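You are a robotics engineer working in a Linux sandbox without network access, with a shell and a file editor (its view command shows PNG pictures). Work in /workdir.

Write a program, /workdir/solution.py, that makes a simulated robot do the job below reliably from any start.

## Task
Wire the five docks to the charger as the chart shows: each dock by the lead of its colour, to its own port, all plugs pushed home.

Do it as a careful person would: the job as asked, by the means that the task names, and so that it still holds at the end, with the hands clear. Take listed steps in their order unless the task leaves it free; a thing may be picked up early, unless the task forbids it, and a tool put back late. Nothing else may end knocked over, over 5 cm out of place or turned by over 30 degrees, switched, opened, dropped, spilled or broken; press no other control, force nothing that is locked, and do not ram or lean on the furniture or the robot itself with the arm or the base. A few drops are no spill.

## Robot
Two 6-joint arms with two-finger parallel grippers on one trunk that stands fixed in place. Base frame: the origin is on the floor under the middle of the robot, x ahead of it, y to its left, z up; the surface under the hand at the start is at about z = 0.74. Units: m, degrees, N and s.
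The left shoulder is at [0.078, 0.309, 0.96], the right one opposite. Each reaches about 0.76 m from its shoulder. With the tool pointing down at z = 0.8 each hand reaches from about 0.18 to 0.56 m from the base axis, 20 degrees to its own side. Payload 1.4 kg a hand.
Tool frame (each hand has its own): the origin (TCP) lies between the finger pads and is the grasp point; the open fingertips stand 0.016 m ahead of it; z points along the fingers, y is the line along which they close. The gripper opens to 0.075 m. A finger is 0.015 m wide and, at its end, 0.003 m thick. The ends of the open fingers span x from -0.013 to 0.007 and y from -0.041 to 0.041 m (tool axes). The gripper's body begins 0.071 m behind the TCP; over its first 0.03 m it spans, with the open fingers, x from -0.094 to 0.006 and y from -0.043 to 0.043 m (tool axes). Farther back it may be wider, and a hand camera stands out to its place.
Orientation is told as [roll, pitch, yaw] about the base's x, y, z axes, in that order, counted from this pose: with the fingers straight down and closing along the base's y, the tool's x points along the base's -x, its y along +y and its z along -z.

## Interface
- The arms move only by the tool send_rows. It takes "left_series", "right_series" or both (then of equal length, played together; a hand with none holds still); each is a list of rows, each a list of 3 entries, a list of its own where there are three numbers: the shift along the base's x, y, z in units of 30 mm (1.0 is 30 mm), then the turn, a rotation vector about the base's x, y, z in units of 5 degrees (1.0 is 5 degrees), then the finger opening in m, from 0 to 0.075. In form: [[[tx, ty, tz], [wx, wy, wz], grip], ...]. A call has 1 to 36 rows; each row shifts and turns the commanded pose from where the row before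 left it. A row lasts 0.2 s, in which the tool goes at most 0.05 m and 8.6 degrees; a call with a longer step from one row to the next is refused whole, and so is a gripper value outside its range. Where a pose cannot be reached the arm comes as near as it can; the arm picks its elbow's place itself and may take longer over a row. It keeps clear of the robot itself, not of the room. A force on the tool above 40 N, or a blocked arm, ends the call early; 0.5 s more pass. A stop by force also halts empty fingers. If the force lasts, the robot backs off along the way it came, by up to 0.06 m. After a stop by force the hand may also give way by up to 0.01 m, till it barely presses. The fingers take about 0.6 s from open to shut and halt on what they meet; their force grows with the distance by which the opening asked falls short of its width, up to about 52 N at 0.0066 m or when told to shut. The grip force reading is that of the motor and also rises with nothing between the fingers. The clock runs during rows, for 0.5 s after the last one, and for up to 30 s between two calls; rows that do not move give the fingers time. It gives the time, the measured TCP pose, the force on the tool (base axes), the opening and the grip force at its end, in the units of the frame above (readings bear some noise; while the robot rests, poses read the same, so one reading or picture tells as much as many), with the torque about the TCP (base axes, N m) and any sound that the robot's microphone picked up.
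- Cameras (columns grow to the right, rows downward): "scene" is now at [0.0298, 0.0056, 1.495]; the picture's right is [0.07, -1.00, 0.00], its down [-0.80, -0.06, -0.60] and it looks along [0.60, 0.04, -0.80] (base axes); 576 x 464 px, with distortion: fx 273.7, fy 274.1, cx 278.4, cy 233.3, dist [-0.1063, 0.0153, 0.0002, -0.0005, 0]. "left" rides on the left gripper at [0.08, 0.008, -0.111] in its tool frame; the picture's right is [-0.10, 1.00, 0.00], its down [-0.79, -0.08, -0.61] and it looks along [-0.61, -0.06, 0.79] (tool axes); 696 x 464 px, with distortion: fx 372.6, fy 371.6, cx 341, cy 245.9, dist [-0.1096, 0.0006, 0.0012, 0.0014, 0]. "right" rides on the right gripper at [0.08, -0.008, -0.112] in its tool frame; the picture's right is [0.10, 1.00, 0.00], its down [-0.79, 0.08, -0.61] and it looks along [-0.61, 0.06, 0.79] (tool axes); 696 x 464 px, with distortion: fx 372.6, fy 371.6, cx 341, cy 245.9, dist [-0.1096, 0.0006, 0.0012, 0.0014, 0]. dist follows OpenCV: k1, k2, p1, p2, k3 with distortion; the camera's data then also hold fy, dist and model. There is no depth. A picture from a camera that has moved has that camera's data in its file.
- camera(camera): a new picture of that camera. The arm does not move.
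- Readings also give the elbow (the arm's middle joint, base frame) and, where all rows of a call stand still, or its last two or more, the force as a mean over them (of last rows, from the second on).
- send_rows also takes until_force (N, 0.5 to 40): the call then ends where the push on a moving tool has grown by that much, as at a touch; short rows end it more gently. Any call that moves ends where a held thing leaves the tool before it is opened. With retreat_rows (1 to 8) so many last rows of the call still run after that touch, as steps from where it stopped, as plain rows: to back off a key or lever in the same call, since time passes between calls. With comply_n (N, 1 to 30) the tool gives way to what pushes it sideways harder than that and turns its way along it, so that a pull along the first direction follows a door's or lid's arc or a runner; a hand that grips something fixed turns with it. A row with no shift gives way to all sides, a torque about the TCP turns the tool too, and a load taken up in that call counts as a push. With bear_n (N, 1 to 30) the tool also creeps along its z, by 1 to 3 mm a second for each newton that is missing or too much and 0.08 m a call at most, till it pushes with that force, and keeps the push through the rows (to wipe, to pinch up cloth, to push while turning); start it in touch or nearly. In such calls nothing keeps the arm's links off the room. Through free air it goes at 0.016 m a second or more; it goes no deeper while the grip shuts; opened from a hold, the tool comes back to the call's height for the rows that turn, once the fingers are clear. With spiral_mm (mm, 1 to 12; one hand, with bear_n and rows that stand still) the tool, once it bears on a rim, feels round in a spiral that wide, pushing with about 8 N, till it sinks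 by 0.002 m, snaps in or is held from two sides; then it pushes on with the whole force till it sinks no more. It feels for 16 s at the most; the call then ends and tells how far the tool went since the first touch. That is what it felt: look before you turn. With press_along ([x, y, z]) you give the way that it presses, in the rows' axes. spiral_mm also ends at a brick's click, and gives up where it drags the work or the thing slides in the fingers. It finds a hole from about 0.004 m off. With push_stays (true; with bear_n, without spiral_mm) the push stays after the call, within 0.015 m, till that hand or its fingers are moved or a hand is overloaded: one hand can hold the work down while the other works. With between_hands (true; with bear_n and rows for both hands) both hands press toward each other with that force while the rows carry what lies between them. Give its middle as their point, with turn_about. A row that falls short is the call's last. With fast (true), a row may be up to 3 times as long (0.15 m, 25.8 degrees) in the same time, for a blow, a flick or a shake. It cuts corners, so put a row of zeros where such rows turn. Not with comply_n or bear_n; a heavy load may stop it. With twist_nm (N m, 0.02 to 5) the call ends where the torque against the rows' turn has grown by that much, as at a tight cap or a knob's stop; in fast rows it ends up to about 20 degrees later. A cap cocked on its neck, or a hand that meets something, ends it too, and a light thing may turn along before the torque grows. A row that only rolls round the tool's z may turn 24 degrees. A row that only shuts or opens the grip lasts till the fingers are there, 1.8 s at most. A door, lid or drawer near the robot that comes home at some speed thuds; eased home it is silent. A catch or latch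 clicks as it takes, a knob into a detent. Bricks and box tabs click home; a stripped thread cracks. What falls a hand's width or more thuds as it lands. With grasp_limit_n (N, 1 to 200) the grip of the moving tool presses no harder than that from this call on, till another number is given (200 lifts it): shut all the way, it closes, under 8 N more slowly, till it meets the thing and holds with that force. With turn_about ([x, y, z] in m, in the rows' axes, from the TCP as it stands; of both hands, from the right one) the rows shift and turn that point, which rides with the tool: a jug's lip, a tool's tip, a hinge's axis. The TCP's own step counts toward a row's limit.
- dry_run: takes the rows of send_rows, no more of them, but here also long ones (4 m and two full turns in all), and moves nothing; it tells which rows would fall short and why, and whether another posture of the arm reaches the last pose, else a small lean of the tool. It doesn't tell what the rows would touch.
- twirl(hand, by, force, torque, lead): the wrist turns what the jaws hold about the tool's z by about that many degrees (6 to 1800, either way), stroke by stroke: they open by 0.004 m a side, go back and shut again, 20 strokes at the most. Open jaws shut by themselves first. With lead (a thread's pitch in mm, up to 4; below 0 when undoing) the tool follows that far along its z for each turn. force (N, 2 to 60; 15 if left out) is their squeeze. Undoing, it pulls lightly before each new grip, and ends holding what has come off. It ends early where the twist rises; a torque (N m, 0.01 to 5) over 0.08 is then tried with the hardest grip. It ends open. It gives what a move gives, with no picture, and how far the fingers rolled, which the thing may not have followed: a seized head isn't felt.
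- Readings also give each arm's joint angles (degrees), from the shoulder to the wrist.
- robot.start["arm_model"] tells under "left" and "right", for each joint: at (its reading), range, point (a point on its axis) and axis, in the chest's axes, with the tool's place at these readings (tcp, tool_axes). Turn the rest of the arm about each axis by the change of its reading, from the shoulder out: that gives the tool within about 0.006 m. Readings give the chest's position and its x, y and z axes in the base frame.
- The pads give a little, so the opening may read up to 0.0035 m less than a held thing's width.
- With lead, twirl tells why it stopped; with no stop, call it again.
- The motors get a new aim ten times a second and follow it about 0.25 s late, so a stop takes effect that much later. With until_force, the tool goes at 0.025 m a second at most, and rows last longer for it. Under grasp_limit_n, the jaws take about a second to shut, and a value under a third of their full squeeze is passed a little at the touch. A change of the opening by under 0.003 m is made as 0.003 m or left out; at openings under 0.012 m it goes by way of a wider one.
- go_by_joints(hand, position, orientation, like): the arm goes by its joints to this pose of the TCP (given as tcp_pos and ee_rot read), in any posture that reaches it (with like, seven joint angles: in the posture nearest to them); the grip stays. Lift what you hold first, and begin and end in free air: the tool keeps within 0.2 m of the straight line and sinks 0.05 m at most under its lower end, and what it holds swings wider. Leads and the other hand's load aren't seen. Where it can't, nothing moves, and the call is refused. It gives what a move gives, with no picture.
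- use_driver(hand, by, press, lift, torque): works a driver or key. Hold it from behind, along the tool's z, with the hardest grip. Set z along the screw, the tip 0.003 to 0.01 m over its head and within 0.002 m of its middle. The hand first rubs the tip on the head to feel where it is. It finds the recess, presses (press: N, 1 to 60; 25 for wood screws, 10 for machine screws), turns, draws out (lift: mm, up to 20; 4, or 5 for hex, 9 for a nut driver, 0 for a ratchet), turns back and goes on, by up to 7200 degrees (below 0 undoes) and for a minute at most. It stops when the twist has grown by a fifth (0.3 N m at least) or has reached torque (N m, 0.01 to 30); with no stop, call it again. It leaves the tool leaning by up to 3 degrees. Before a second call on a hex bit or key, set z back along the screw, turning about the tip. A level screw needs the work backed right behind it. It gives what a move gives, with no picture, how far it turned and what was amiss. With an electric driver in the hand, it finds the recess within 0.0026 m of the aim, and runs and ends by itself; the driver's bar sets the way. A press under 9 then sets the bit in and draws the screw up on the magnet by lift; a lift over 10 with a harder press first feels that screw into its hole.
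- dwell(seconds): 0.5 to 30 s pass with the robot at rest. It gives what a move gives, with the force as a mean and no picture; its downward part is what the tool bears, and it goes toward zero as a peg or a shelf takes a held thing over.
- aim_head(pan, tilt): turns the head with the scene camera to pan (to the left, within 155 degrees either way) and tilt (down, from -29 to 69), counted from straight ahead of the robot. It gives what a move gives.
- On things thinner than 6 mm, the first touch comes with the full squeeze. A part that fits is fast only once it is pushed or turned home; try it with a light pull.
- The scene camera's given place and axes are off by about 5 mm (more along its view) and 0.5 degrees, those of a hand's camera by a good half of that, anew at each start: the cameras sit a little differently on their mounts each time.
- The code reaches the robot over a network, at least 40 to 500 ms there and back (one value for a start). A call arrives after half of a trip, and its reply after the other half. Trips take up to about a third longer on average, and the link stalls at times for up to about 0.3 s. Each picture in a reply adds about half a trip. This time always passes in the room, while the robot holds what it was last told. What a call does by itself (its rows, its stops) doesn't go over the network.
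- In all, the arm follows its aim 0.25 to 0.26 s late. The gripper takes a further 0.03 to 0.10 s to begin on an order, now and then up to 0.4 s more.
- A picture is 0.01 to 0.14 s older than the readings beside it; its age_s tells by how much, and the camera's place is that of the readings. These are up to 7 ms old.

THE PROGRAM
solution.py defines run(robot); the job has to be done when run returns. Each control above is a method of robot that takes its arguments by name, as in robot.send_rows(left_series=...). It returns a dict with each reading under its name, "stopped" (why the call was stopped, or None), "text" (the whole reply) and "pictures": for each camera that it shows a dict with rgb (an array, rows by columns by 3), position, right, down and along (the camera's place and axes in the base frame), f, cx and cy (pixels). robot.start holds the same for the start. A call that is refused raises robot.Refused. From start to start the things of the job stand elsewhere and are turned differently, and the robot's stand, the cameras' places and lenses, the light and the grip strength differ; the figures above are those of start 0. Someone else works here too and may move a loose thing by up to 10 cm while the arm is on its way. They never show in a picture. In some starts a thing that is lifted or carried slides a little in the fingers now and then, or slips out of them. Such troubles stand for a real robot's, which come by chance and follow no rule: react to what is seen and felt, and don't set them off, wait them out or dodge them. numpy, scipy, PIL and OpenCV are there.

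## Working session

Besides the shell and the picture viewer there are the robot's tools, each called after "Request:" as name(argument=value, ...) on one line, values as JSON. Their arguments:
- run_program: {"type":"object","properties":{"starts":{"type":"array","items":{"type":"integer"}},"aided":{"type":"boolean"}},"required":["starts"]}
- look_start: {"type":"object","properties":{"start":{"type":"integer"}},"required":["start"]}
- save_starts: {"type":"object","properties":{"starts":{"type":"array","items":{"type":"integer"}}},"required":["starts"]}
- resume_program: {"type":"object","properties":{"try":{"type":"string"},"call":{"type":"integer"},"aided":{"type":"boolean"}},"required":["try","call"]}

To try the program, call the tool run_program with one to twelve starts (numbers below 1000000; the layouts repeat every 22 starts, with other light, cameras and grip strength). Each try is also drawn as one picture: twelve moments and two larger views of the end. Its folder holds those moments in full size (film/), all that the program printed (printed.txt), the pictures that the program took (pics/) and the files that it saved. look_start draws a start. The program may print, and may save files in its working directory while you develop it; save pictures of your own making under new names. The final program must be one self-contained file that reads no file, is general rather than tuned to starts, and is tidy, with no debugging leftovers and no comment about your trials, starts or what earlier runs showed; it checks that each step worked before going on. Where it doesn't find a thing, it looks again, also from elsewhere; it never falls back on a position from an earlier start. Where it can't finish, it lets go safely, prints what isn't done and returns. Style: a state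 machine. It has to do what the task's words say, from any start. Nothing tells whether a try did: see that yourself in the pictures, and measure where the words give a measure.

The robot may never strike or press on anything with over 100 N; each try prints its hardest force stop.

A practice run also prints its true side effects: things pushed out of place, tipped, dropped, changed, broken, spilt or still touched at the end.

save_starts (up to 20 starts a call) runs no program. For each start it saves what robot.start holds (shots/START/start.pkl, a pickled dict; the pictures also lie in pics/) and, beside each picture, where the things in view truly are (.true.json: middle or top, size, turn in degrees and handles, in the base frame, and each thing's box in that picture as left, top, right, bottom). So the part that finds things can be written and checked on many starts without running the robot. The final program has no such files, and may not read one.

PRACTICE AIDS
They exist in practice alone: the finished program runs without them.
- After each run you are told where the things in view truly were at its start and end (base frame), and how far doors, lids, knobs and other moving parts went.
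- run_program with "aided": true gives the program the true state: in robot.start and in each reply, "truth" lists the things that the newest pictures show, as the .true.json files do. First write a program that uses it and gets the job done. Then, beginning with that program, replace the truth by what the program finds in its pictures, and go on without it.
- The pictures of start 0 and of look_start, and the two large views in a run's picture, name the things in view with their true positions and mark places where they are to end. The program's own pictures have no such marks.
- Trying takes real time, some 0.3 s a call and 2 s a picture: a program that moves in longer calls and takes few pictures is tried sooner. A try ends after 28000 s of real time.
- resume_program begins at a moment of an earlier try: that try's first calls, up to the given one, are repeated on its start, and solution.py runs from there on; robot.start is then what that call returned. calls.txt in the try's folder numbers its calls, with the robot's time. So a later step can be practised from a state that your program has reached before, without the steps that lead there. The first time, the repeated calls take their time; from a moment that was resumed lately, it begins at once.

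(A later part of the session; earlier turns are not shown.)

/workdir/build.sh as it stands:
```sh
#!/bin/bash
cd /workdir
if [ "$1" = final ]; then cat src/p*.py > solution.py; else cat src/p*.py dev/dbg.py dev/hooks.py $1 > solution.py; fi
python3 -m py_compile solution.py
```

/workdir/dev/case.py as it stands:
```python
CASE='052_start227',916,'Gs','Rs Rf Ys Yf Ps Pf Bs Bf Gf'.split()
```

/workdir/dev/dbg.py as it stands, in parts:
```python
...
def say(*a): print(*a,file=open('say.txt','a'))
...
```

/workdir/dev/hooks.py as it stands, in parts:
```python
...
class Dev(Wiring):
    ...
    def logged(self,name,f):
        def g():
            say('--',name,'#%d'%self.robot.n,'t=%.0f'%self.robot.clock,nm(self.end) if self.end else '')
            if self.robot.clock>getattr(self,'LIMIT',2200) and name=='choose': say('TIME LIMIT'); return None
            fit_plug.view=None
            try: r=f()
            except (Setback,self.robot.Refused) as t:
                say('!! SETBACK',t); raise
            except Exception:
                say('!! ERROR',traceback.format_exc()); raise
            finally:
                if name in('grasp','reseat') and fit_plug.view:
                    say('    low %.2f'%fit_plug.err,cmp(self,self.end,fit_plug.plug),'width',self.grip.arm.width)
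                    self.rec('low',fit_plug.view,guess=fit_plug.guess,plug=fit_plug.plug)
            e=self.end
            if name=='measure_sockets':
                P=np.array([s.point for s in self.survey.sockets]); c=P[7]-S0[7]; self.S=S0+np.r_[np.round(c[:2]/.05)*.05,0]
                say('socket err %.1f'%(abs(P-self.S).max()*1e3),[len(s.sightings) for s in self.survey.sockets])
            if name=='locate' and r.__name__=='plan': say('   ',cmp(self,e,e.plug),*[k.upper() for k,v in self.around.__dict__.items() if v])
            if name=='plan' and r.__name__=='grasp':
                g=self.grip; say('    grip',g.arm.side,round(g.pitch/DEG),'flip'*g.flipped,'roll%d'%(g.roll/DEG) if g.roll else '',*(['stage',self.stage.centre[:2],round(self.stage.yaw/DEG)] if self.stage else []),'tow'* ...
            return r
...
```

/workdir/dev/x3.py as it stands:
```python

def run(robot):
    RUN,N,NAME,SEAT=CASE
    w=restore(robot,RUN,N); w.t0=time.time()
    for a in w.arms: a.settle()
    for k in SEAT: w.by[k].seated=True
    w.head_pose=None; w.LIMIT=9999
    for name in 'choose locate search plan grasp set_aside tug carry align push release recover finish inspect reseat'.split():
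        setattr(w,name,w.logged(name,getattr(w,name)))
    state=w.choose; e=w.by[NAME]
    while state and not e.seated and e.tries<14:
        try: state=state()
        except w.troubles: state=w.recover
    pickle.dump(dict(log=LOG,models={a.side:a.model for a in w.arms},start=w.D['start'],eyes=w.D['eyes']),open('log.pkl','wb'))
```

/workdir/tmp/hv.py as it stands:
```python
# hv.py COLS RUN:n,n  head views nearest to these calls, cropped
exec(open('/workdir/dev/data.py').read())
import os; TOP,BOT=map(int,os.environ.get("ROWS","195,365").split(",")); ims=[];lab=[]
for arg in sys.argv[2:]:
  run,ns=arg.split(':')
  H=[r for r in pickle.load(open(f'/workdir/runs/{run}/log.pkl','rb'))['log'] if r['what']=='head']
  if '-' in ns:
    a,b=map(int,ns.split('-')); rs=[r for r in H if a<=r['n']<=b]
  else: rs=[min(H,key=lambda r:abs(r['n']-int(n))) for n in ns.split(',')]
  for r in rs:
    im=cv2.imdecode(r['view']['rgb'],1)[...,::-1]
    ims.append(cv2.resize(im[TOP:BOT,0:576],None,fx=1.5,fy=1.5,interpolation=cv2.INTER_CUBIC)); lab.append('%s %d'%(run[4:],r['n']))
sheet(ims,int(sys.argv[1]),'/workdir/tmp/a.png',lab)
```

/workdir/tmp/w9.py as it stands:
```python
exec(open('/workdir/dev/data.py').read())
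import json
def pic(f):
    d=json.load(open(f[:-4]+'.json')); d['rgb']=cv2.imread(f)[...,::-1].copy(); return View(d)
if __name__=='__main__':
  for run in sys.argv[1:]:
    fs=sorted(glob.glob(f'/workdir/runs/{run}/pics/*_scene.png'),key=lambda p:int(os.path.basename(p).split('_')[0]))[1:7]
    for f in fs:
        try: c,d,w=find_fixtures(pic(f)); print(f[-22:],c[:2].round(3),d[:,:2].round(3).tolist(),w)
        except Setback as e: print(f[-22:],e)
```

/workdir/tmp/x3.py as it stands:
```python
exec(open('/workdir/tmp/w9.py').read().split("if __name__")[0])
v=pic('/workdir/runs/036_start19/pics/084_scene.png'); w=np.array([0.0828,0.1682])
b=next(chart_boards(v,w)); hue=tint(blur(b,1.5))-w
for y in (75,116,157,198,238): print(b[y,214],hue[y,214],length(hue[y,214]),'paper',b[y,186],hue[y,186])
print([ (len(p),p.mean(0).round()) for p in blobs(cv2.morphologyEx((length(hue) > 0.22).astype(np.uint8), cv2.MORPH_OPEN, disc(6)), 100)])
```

```bash
cd /workdir && python3 dev/brief.py 057_start227 -v | cut -c1-520 | head -30; ROWS=170,440 python3 tmp/hv.py 2 057_start227:925-1100
```

```text
 choose#918
Gs #920 notseen near [0.24 0.28] true [0.213, 0.287, 0.556] notseen near [0.24 0.28] true [0.213, 0.287, 0.556] search#924 tug#924 piece [0.258 0.276] left -12 to [0.405 0.24] land [-1.3 0.2 2] fixed choose#936
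Gs #938 at [0.281 0.367] yaw -174 w 10.7 |err [-2 0 -1] yaw 89 ttilt -2 h14 plan#940 grip left 0 flip stage [0.3 0.45] 90 grasp#940 land [-0.5 -0.2 -0.3] ROLL on its side 90 low 0.01 at [0.281 0.368] yaw -174 w 11.0 |err [0 -1 -41] yaw 90 ttilt -2 h14 width 0.0099 set_aside#946
Gs #950 at [0.303 0.45] yaw 123 w 11.1 |err [0 -3 -1] yaw 11 ttilt 0 h13 plan#952 grip left 28 stage [0.345 0.51] 15 tip-1 grasp#952 land [0.3 -0.2 1] ROLL on its side 90 low 0.29 at [0.302 0.449] yaw 126 w 11.0 |err [0 -2 -43] yaw -7 ttilt 0 h13 width 0.0099 set_aside#958
Gs #962 at [0.359 0.497] yaw 56 w 10.2 |err [5 -3 -3] yaw 1 ttilt 0 h17 plan#964 grip left 43 grasp#964 land [-1.8 0 -0.8] fixed ROLL on an edge -30 !! SETBACK the fingers closed to 0.0157 m on Gs low 0.18 at [0.356 0.499] yaw 61 w 9.9 |err [4 -3 -0] yaw -0 ttilt 0 h17 width 0.0157 recover#970 choose#972
Gs #974 at [0.359 0.499] yaw 60 w 9.9 |err [5 -4 -3] yaw -0 ttilt 0 h17 plan#976 grip left 43 roll-29 grasp#976 land [2.7 2.6 0.6] fixed low 0.10 at [0.355 0.501] yaw 63 w 13.0 |err [-1 -0 -37] yaw -1 ttilt 0 h16 width 0.0116 carry#983 hold #985 0.14 [13.7 0.4 2.6] lp 45 tilt -3 true 0 align#985 hold #988 0.13 [13.7 0.4 2.6] lp 45 tilt -1 true 2 miss [0 -0.4] true [2 0.4 -0.2] shift [-0.1 1.1] score 0.59 push#988 *snap release#990 
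```

```bash
cd /workdir && python3 dev/brief.py 052_start237 380 520 -v | cut -c1-400 | head -14; python3 dev/brief.py 052_start227 150 255 -v | cut -c1-400 | head -14
```

```text
 set_aside#386
Bs #390 at [0.339 0.008] yaw -113 w 12.5 |err [1 -3 0] yaw 180 ttilt 0 plan#392 grip left 28 stage [0.36 -0.06] -30 tip-1 grasp#392 land [1.6 -0.7 -0.7] low 0.02 at [0.338 0.009] yaw -114 w 13.0 |err [-0 -6 -36] yaw 180 ttilt 0 width 0.0118 set_aside#398
Bs #402 at [0.372 -0.058] yaw -28 w 10.5 |err [-1 -1 -6] yaw -104 ttilt 6 h18 FLANKED plan#404 grip right 0 flip stage [0.33 -0.15] -75 grasp#404 land [3.7 3.5 0.7] fixed ROLL on its side 90 low 0.02 at [0.365 -0.056] yaw -31 w 13.0 |err [-10 -8 -46] yaw -97 ttilt 5 h18 width 0.01 set_aside#412
Bs #416 at [0.33 -0.158] yaw -75 w 11.6 |err [-0 -2 -1] yaw -19 ttilt 0 h13 plan#419 grip left 28 stage [0.375 -0.12] -45 tip-1 grasp#419 land [0.2 0.7 -1.4] fixed ROLL on its side 90 low 0.01 at [0.326 -0.159] yaw -75 w 13.0 |err [0 -5 -35] yaw 170 ttilt 0 h14 width 0.01 set_aside#426
Bs #430 at [0.375 -0.122] yaw -47 w 12.6 |err [1 1 -8] yaw -81 ttilt 9 h20 FLANKED plan#432 grip left 43 roll38 grasp#432 land [1.5 -0.4 3.5] fixed ROLL on its side 90 !! SETBACK the fingers closed to 0.0097 m on Bs low 0.08 at [0.373 -0.124] yaw -49 w 12.7 |err [1 -4 -1] yaw -165 ttilt 8 h23 width 0.0097 recover#438 choose#440
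Bs #442 notseen near [0.37 -0.12] true [0.374, -0.122, 0.75] at [0.379 -0.123] yaw -52 w 10.1 |err [4 3 -4] yaw -160 ttilt 7 h22 FLANKED plan#446 grip right 28 flip stage [0.3 -0.06] -135 tip-1 grasp#446 land [-0.6 -0.1 0.3] ROLL on its side -75 low 0.21 at [0.377 -0.124] yaw -49 w 13.0 |err [4 -4 -38] yaw -95 ttilt 8 h20 width 0.0097 set_aside#453
Bs #457 at [0.298 -0.057] yaw -103 w 11.5 |err [0 -3 -0] yaw -49 ttilt 0 h13 plan#460 grip left 48 roll38 grasp#460 land [-0 -2.9 1.4] fixed !! SETBACK the fingers closed to 0.0 m on Bs low 0.14 at [0.296 -0.057] yaw -105 w 11.0 |err [-2 -16 4] yaw -51 ttilt 0 h13 width 0.0 recover#466 choose#468
Bs #470 at [0.311 -0.063] yaw -88 w 11.2 |err [-1 -3 -1] yaw -31 ttilt 0 h13 plan#472 grip right 0 flip stage [0.45 -0.09] -75 grasp#472 land [-0.5 -2.4 0.3] ROLL on its side 90 low 0.01 at [0.31 -0.061] yaw -88 w 13.0 |err [-4 -2 -38] yaw -72 ttilt 0 h13 width 0.01 set_aside#479
Bs #483 at [0.454 -0.093] yaw -71 w 12.1 |err [-0 -1 -3] yaw 82 ttilt -8 h19 plan#486 grip left 28 stage [0.375 -0.18] -45 tip-1 grasp#486 land [0.4 -1.7 -0.1] ROLL on its side 90 low 0.03 at [0.449 -0.095] yaw -63 w 13.0 |err [-2 -6 -39] yaw 97 ttilt -8 h19 width 0.01 set_aside#492
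Bs #496 at [0.381 -0.18] yaw -55 w 14.0 |err [5 9 -7] yaw -102 ttilt 7 h19 FLANKED plan#498 grip left 43 roll38 grasp#498 NOSEDOWN -12 land [0.4 -0.8 0.4] ROLL on its side 90 !! SETBACK the fingers closed to 0.0097 m on Bs low 0.20 at [0.369 -0.188] yaw -61 w 8.8 |err [5 -8 6] yaw -180 ttilt 1 h17 width 0.0097 recover#504 choose#506
Bs #508 at [0.379 -0.178] yaw -58 w 13.7 |err [4 5 -6] yaw -122 ttilt 6 h19 FLANKED plan#510 grip left 28 stage [0.42 -0.15] -30 tip-1 grasp#510 land [3.3 1.2 -1] fixed ROLL on its side 90 low 0.02 at [0.369 -0.184] yaw -65 w 13.0 |err [6 -9 -38] yaw -98 ttilt 6 h17 width 0.01 set_aside#517
 set_aside#154 choose#158
Ys #160 at [0.33 -0.052] yaw -102 w 12.8 |err [-1 0 0] yaw 0 ttilt 0 COVERED FLANKED PINNED plan#162
Rf #162 notseen near [0.35 -0.19] true [0.358, 0.3, 0.748] choose#164
Rs #166 at [0.349 -0.188] yaw -84 w 11.1 |err [1 2 -0] yaw -43 ttilt 0 h13 plan#168 grip right -12 flip stage [0.345 -0.27] -45 grasp#168 land [-3.2 -0.6 -0.4] ROLL on its side 90 low 0.01 at [0.347 -0.187] yaw -84 w 13.0 |err [0 4 -41] yaw 160 ttilt 0 h14 width 0.0099 set_aside#174
Rs #178 at [0.346 -0.272] yaw -51 w 11.5 |err [3 3 -1] yaw -142 ttilt 0 h13 plan#180 grip right 28 stage [0.36 -0.39] 0 tip-1 grasp#180 land [1.2 0.1 0.8] ROLL on its side 90 low 0.01 at [0.345 -0.273] yaw -51 w 13.0 |err [2 -1 -41] yaw -121 ttilt 0 h13 width 0.0096 set_aside#186
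Rs #190 at [0.361 -0.401] yaw -12 w 10.7 |err [5 2 -0] yaw -146 ttilt 0 h13 plan#192 grip right 43 roll38 grasp#192 land [1.2 -1.1 -0.3] fixed !! SETBACK the fingers closed to 0.0 m on Rs low 0.06 at [0.36 -0.405] yaw -17 w 12.7 |err [3 -8 2] yaw -157 ttilt 0 h13 width 0.0 recover#198 choose#200
Rs #202 at [0.367 -0.39] yaw -7 w 10.8 |err [5 2 -0] yaw -150 ttilt 0 h13 plan#204 grip right 28 stage [0.375 -0.45] -60 grasp#204 land [-0.1 -0.4 -0.3] ROLL on its side 90 low 0.01 at [0.367 -0.39] yaw -7 w 13.0 |err [4 1 -41] yaw -67 ttilt 0 h13 width 0.0099 set_aside#210
Rs #214 at [0.375 -0.448] yaw -50 w 11.5 |err [3 4 -1] yaw -118 ttilt 0 h13 plan#216 grip right 28 stage [0.39 -0.51] 0 tip-1 grasp#216 land [-0.1 -1.7 -0] ROLL on its side 90 low 0.01 at [0.373 -0.449] yaw -50 w 13.0 |err [2 2 -39] yaw 176 ttilt 0 h14 width 0.0101 set_aside#222
Rs #226 at [0.389 -0.557] yaw -47 w 10.8 |err [4 2 -0] yaw -66 ttilt 0 h13 plan#229 grip right 43 roll38 grasp#229 land [1.7 -2.6 0.8] fixed !! SETBACK the fingers closed to 0.0 m on Rs low 0.04 at [0.388 -0.558] yaw -51 w 12.4 |err [-3 -9 3] yaw -56 ttilt 0 h13 width 0.0 recover#235 choose#237
Rs #239 at [0.402 -0.552] yaw -43 w 11.1 |err [3 2 -0] yaw -40 ttilt 0 h13 plan#241 grip right 0 stage [0.405 -0.57] -60 grasp#241 land [0.9 -0.3 1.3] ROLL on its side 90 low 0.01 at [0.403 -0.553] yaw -42 w 13.0 |err [3 2 -40] yaw 152 ttilt 0 h13 width 0.0099 set_aside#247
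Rs #251 at [0.405 -0.569] yaw -60 w 11.3 |err [3 3 -1] yaw -45 ttilt 0 h13 plan#253 grip right 28 stage [0.315 -0.6] -75 tip-1 grasp#253 land [-0.1 -0 -0.2] ROLL on its side 90 low 0.01 at [0.404 -0.57] yaw -60 w 13.0 |err [3 1 -38] yaw 164 ttilt 0 h14 width 0.0099
```

```bash
cd /workdir && cat > dev/mkcase.py <<'E'
# mkcase.py RUN N NAME : writes dev/case.py with the ends released before call N
import sys,re
run,n,name=sys.argv[1],int(sys.argv[2]),sys.argv[3]
seat=set()
for l in open(f'/workdir/runs/{run}/say.txt'):
    m=re.match(r'-- (\w+) #(\d+) t=\d+ (\w\w)',l)
    if m and int(m[2])>n: break
    if m and m[1]=='release': seat.add(m[3])
    if m and m[1] in('grasp','locate'): seat.discard(m[3])
open('/workdir/dev/case.py','w').write(f"CASE={run!r},{n},{name!r},{sorted(seat)}\n"); print(sorted(seat))
E
python3 dev/mkcase.py 052_start237 416 Bs; ./build.sh "dev/resume.py dev/x3.py dev/case.py"; sed -n 413,419p runs/052_start237/calls.txt
```

```text
['Bf', 'Pf', 'Ps', 'Rf', 'Rs', 'Yf', 'Ys']
413 958.3 s send_rows
414 960.5 s send_rows
415 961.9 s send_rows
416 963.9 s send_rows
417 968.9 s send_rows
418 974.9 s send_rows
419 975.0 s camera
```

Request:
resume_program(try="052_start237", call=416, aided=true)

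```text
start 237: the program ran to its end; ended at 1029 s after 29 calls; force stops 0; side effects: none; picture: runs/058_start237/film.png
truly, at the start (base frame, m): blue lead middle [0.39, -0.038, 0.745]; blue flat plug middle [0.496, 0.161, 0.745], turned -39.0 degrees; blue small plug middle [0.395, -0.272, 0.745], turned -170.0 degrees; green lead middle [0.298, -0.006, 0.742]; green flat plug middle [0.293, 0.24, 0.745], turned 1.0 degrees; green small plug middle [0.303, -0.25, 0.745], turned -179.0 degrees; pink lead middle [0.429, 0.06, 0.742]; pink flat plug middle [0.422, 0.305, 0.745], turned 2.0 degrees; pink small plug middle [0.44, -0.186, 0.745], turned -178.0 degrees; yellow lead middle [0.33, 0.118, 0.742]; yellow flat plug middle [0.327, 0.364, 0.745], turned 1.0 degrees; yellow small plug middle [0.333, -0.128, 0.745], turned -179.0 degrees; red lead middle [0.365, 0.089, 0.742]; red flat plug middle [0.362, 0.335, 0.745], turned 1.0 degrees; red small plug middle [0.368, -0.156, 0.745], turned -179.0 degrees; cordless flosser middle [0.483, 0.39, 0.881], turned -90.0 degrees
truly, at the end (base frame, m): blue lead middle [0.375, 0.298, 0.758]; blue flat plug middle [0.501, 0.131, 0.774], turned -91.0 degrees; blue small plug middle [0.421, 0.48, 0.774], turned -11.0 degrees; green lead middle [0.279, 0.467, 0.742]; green flat plug middle [0.319, 0.692, 0.745], turned -26.0 degrees; green small plug middle [0.369, 0.255, 0.745], turned -136.0 degrees; pink lead middle [0.398, -0.025, 0.753]; pink flat plug middle [0.501, 0.059, 0.774], turned -90.0 degrees; pink small plug middle [0.501, -0.15, 0.773], turned -89.0 degrees; yellow lead middle [0.393, -0.087, 0.758]; yellow flat plug middle [0.501, 0.095, 0.774], turned -89.0 degrees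; yellow small plug middle [0.421, -0.289, 0.774], turned -91.0 degrees; red lead middle [0.399, -0.174, 0.763]; red flat plug middle [0.501, 0.023, 0.773], turned -90.0 degrees; red small plug middle [0.42, -0.379, 0.774], turned -93.0 degrees; cordless toothbrush middle [0.483, 0.48, 0.883], turned -90.0 degrees
the blue lead's dock plug is home
```

```bash
cd /workdir && python3 dev/brief.py 058_start237 -v | cut -c1-720 | head -30
```

```text
 choose#418
Bs #421 at [0.331 -0.158] yaw -74 w 12.2 |err [0 -1 -1] yaw -18 ttilt 0 h13 plan#423 grip left 43 grasp#423 land [-0.1 -0.8 1.9] ROLL on its side 0 low 0.02 at [0.326 -0.159] yaw -76 w 11.0 |err [-3 -7 -44] yaw -170 ttilt 0 h13 width 0.01 carry#429 hold #431 0.09 [11.8 -0 4.6] lp 41 tilt 1 true 0 align#431 hold #434 0.06 [11.7 -0 4.5] lp 45 tilt -4 true -2 miss [0.2 -0.3] true [2 -22.8 0.2] shift [0.2 1.3] score 0.53 hold #437 0.08 [11.6 -0 4.4] lp 45 tilt -2 true 1 miss [-2.5 1.7] true [0 12.4 2.4] shift [-0.1 1.1] score 0.63 hold #440 0.08 [11.6 -0 4.4] lp 45 tilt -2 true 1 miss [0.1 -0.5] true [1 17.6 0.4] shift [-0.2 1.4] score 0.56 push#440 *snap release#442 
```

```bash
cd /workdir && python3 dev/mkcase.py 052_start227 165 Rs; ./build.sh "dev/resume.py dev/x3.py dev/case.py"; sed -n 162,168p runs/052_start227/calls.txt
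```

```text
['Ps']
162 346.8 s camera
163 350.5 s send_rows
164 350.5 s camera
165 355.8 s send_rows
166 355.8 s camera
167 361.2 s send_rows
168 361.3 s camera
```

Request:
resume_program(try="052_start227", call=165, aided=true)

```text
start 227: the program ran to its end; ended at 554 s after 85 calls; force stops 0; side effects: none; picture: runs/059_start227/film.png
truly, at the start (base frame, m): blue lead middle [0.403, 0.07, 0.742]; blue flat plug middle [0.403, 0.316, 0.745], turned 0.0 degrees; blue small plug middle [0.403, -0.176, 0.745], turned -180.0 degrees; green lead middle [0.309, -0.032, 0.742]; green flat plug middle [0.308, 0.214, 0.745], turned 1.0 degrees; green small plug middle [0.315, -0.277, 0.745], turned -179.0 degrees; pink lead middle [0.467, 0.037, 0.742]; pink flat plug middle [0.446, 0.282, 0.745], turned 5.0 degrees; pink small plug middle [0.487, -0.209, 0.745], turned -175.0 degrees; yellow lead middle [0.38, 0.178, 0.744]; yellow flat plug middle [0.375, 0.422, 0.745], turned 4.0 degrees; yellow small plug middle [0.329, -0.055, 0.745], turned 155.0 degrees; red lead middle [0.332, 0.057, 0.748]; red flat plug middle [0.361, 0.298, 0.748], turned 57.0 degrees; red small plug middle [0.347, -0.186, 0.746], turned -128.0 degrees; cordless flosser middle [0.483, 0.39, 0.881], turned -90.0 degrees
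truly, at the end (base frame, m): blue lead middle [0.324, 0.425, 0.743]; blue flat plug middle [0.326, 0.655, 0.745], turned -18.0 degrees; blue small plug middle [0.391, 0.195, 0.746], turned -163.0 degrees; green lead middle [0.278, 0.39, 0.742]; green flat plug middle [0.295, 0.625, 0.745], turned -16.0 degrees; green small plug middle [0.3, 0.151, 0.745], turned -176.0 degrees; pink lead middle [0.387, 0.025, 0.751]; pink flat plug middle [0.386, 0.264, 0.747], turned -8.0 degrees; pink small plug middle [0.501, -0.15, 0.774], turned -90.0 degrees; yellow lead middle [0.37, 0.188, 0.742]; yellow flat plug middle [0.375, 0.433, 0.745], turned 6.0 degrees; yellow small plug middle [0.33, -0.053, 0.745], turned 168.0 degrees; red lead middle [0.281, -0.248, 0.751]; red flat plug middle [0.314, -0.031, 0.745], turned 150.0 degrees; red small plug middle [0.42, -0.379, 0.774], turned 89.0 degrees; cordless nail buffer middle [0.483, -0.38, 0.861], turned -90.0 degrees
the red lead's dock plug is home
```

```bash
cd /workdir && python3 dev/brief.py 059_start227 -v | cut -c1-520 | head -30
```

```text
 choose#167
Ys #169 at [0.331 -0.052] yaw -102 w 12.8 |err [-1 0 0] yaw 0 ttilt 0 COVERED FLANKED PINNED plan#171
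Rf #171 notseen near [0.35 -0.18] true [0.358, 0.3, 0.748] choose#173
Rs #175 at [0.349 -0.188] yaw -84 w 11.2 |err [2 2 -1] yaw -43 ttilt 0 h13 plan#177 grip right -12 flip stage [0.345 -0.27] -45 grasp#177 land [-0.2 -0.5 -0.1] ROLL on its side 90 low 0.01 at [0.347 -0.187] yaw -84 w 11.0 |err [1 -2 -43] yaw 163 ttilt 0 h13 width 0.0101 set_aside#183
Rs #187 at [0.347 -0.272] yaw -51 w 11.6 |err [2 4 -1] yaw -144 ttilt 0 h13 plan#189 grip right 28 stage [0.36 -0.39] 0 tip-1 grasp#189 land [0.6 -0.8 0.2] ROLL on its side 90 low 0.01 at [0.346 -0.274] yaw -51 w 11.0 |err [2 2 -40] yaw -174 ttilt 0 h13 width 0.0099 set_aside#195
Rs #199 at [0.361 -0.399] yaw -19 w 11.1 |err [5 2 -0] yaw -147 ttilt 0 h13 plan#201 grip right 43 grasp#201 land [2.4 -0.8 0.1] fixed ROLL on its side 90 !! SETBACK the fingers closed to 0.0099 m on Rs low 0.03 at [0.36 -0.4] yaw -22 w 10.2 |err [-1 1 -2] yaw -81 ttilt 0 h13 width 0.0099 recover#207 choose#209
Rs #211 at [0.367 -0.402] yaw -24 w 11.1 |err [4 2 -1] yaw -146 ttilt 0 h13 plan#213 grip right 28 stage [0.375 -0.51] -75 tip1 grasp#213 land [-0.3 -0.4 -1.4] ROLL on its side 90 low 0.01 at [0.366 -0.402] yaw -23 w 11.0 |err [3 1 -40] yaw -150 ttilt 0 h13 width 0.0099 set_aside#219
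Rs #223 at [0.374 -0.508] yaw -63 w 12.2 |err [2 2 0] yaw -180 ttilt 0 plan#225 grip right 43 grasp#225 land [0 -0.3 -0.2] low 0.03 at [0.373 -0.508] yaw -63 w 13.0 |err [3 2 -41] yaw -179 ttilt 0 width 0.0119 carry#231 hold #233 0.09 [10.6 0.2 4.2] lp 44 tilt -2 true 0 align#233 hold #236 0.09 [10.7 0.2 4.2] lp 44 tilt -1 true 1 miss [-1.9 0.1] true [1 -1.6 0.4] shift [-0.2 0.7] score 0.72 hold #239 0.08 [10.7 0.2 4.2] lp 44 tilt -2 true 0 miss [0.7 2.7] true [1 1.4 3] shift [-0.3 0.6] score 0.77 hold #242 0.09 [1
```

```bash
cd /workdir && sed -i "s/'LIMIT',2200/'LIMIT',3000/" dev/hooks.py && ./build.sh && rm -rf tmp/src_060 && cp -r src tmp/src_060 && df -h /workdir | tail -1
```

```text
/dev/vda        252G   13G   70G  15% /
```

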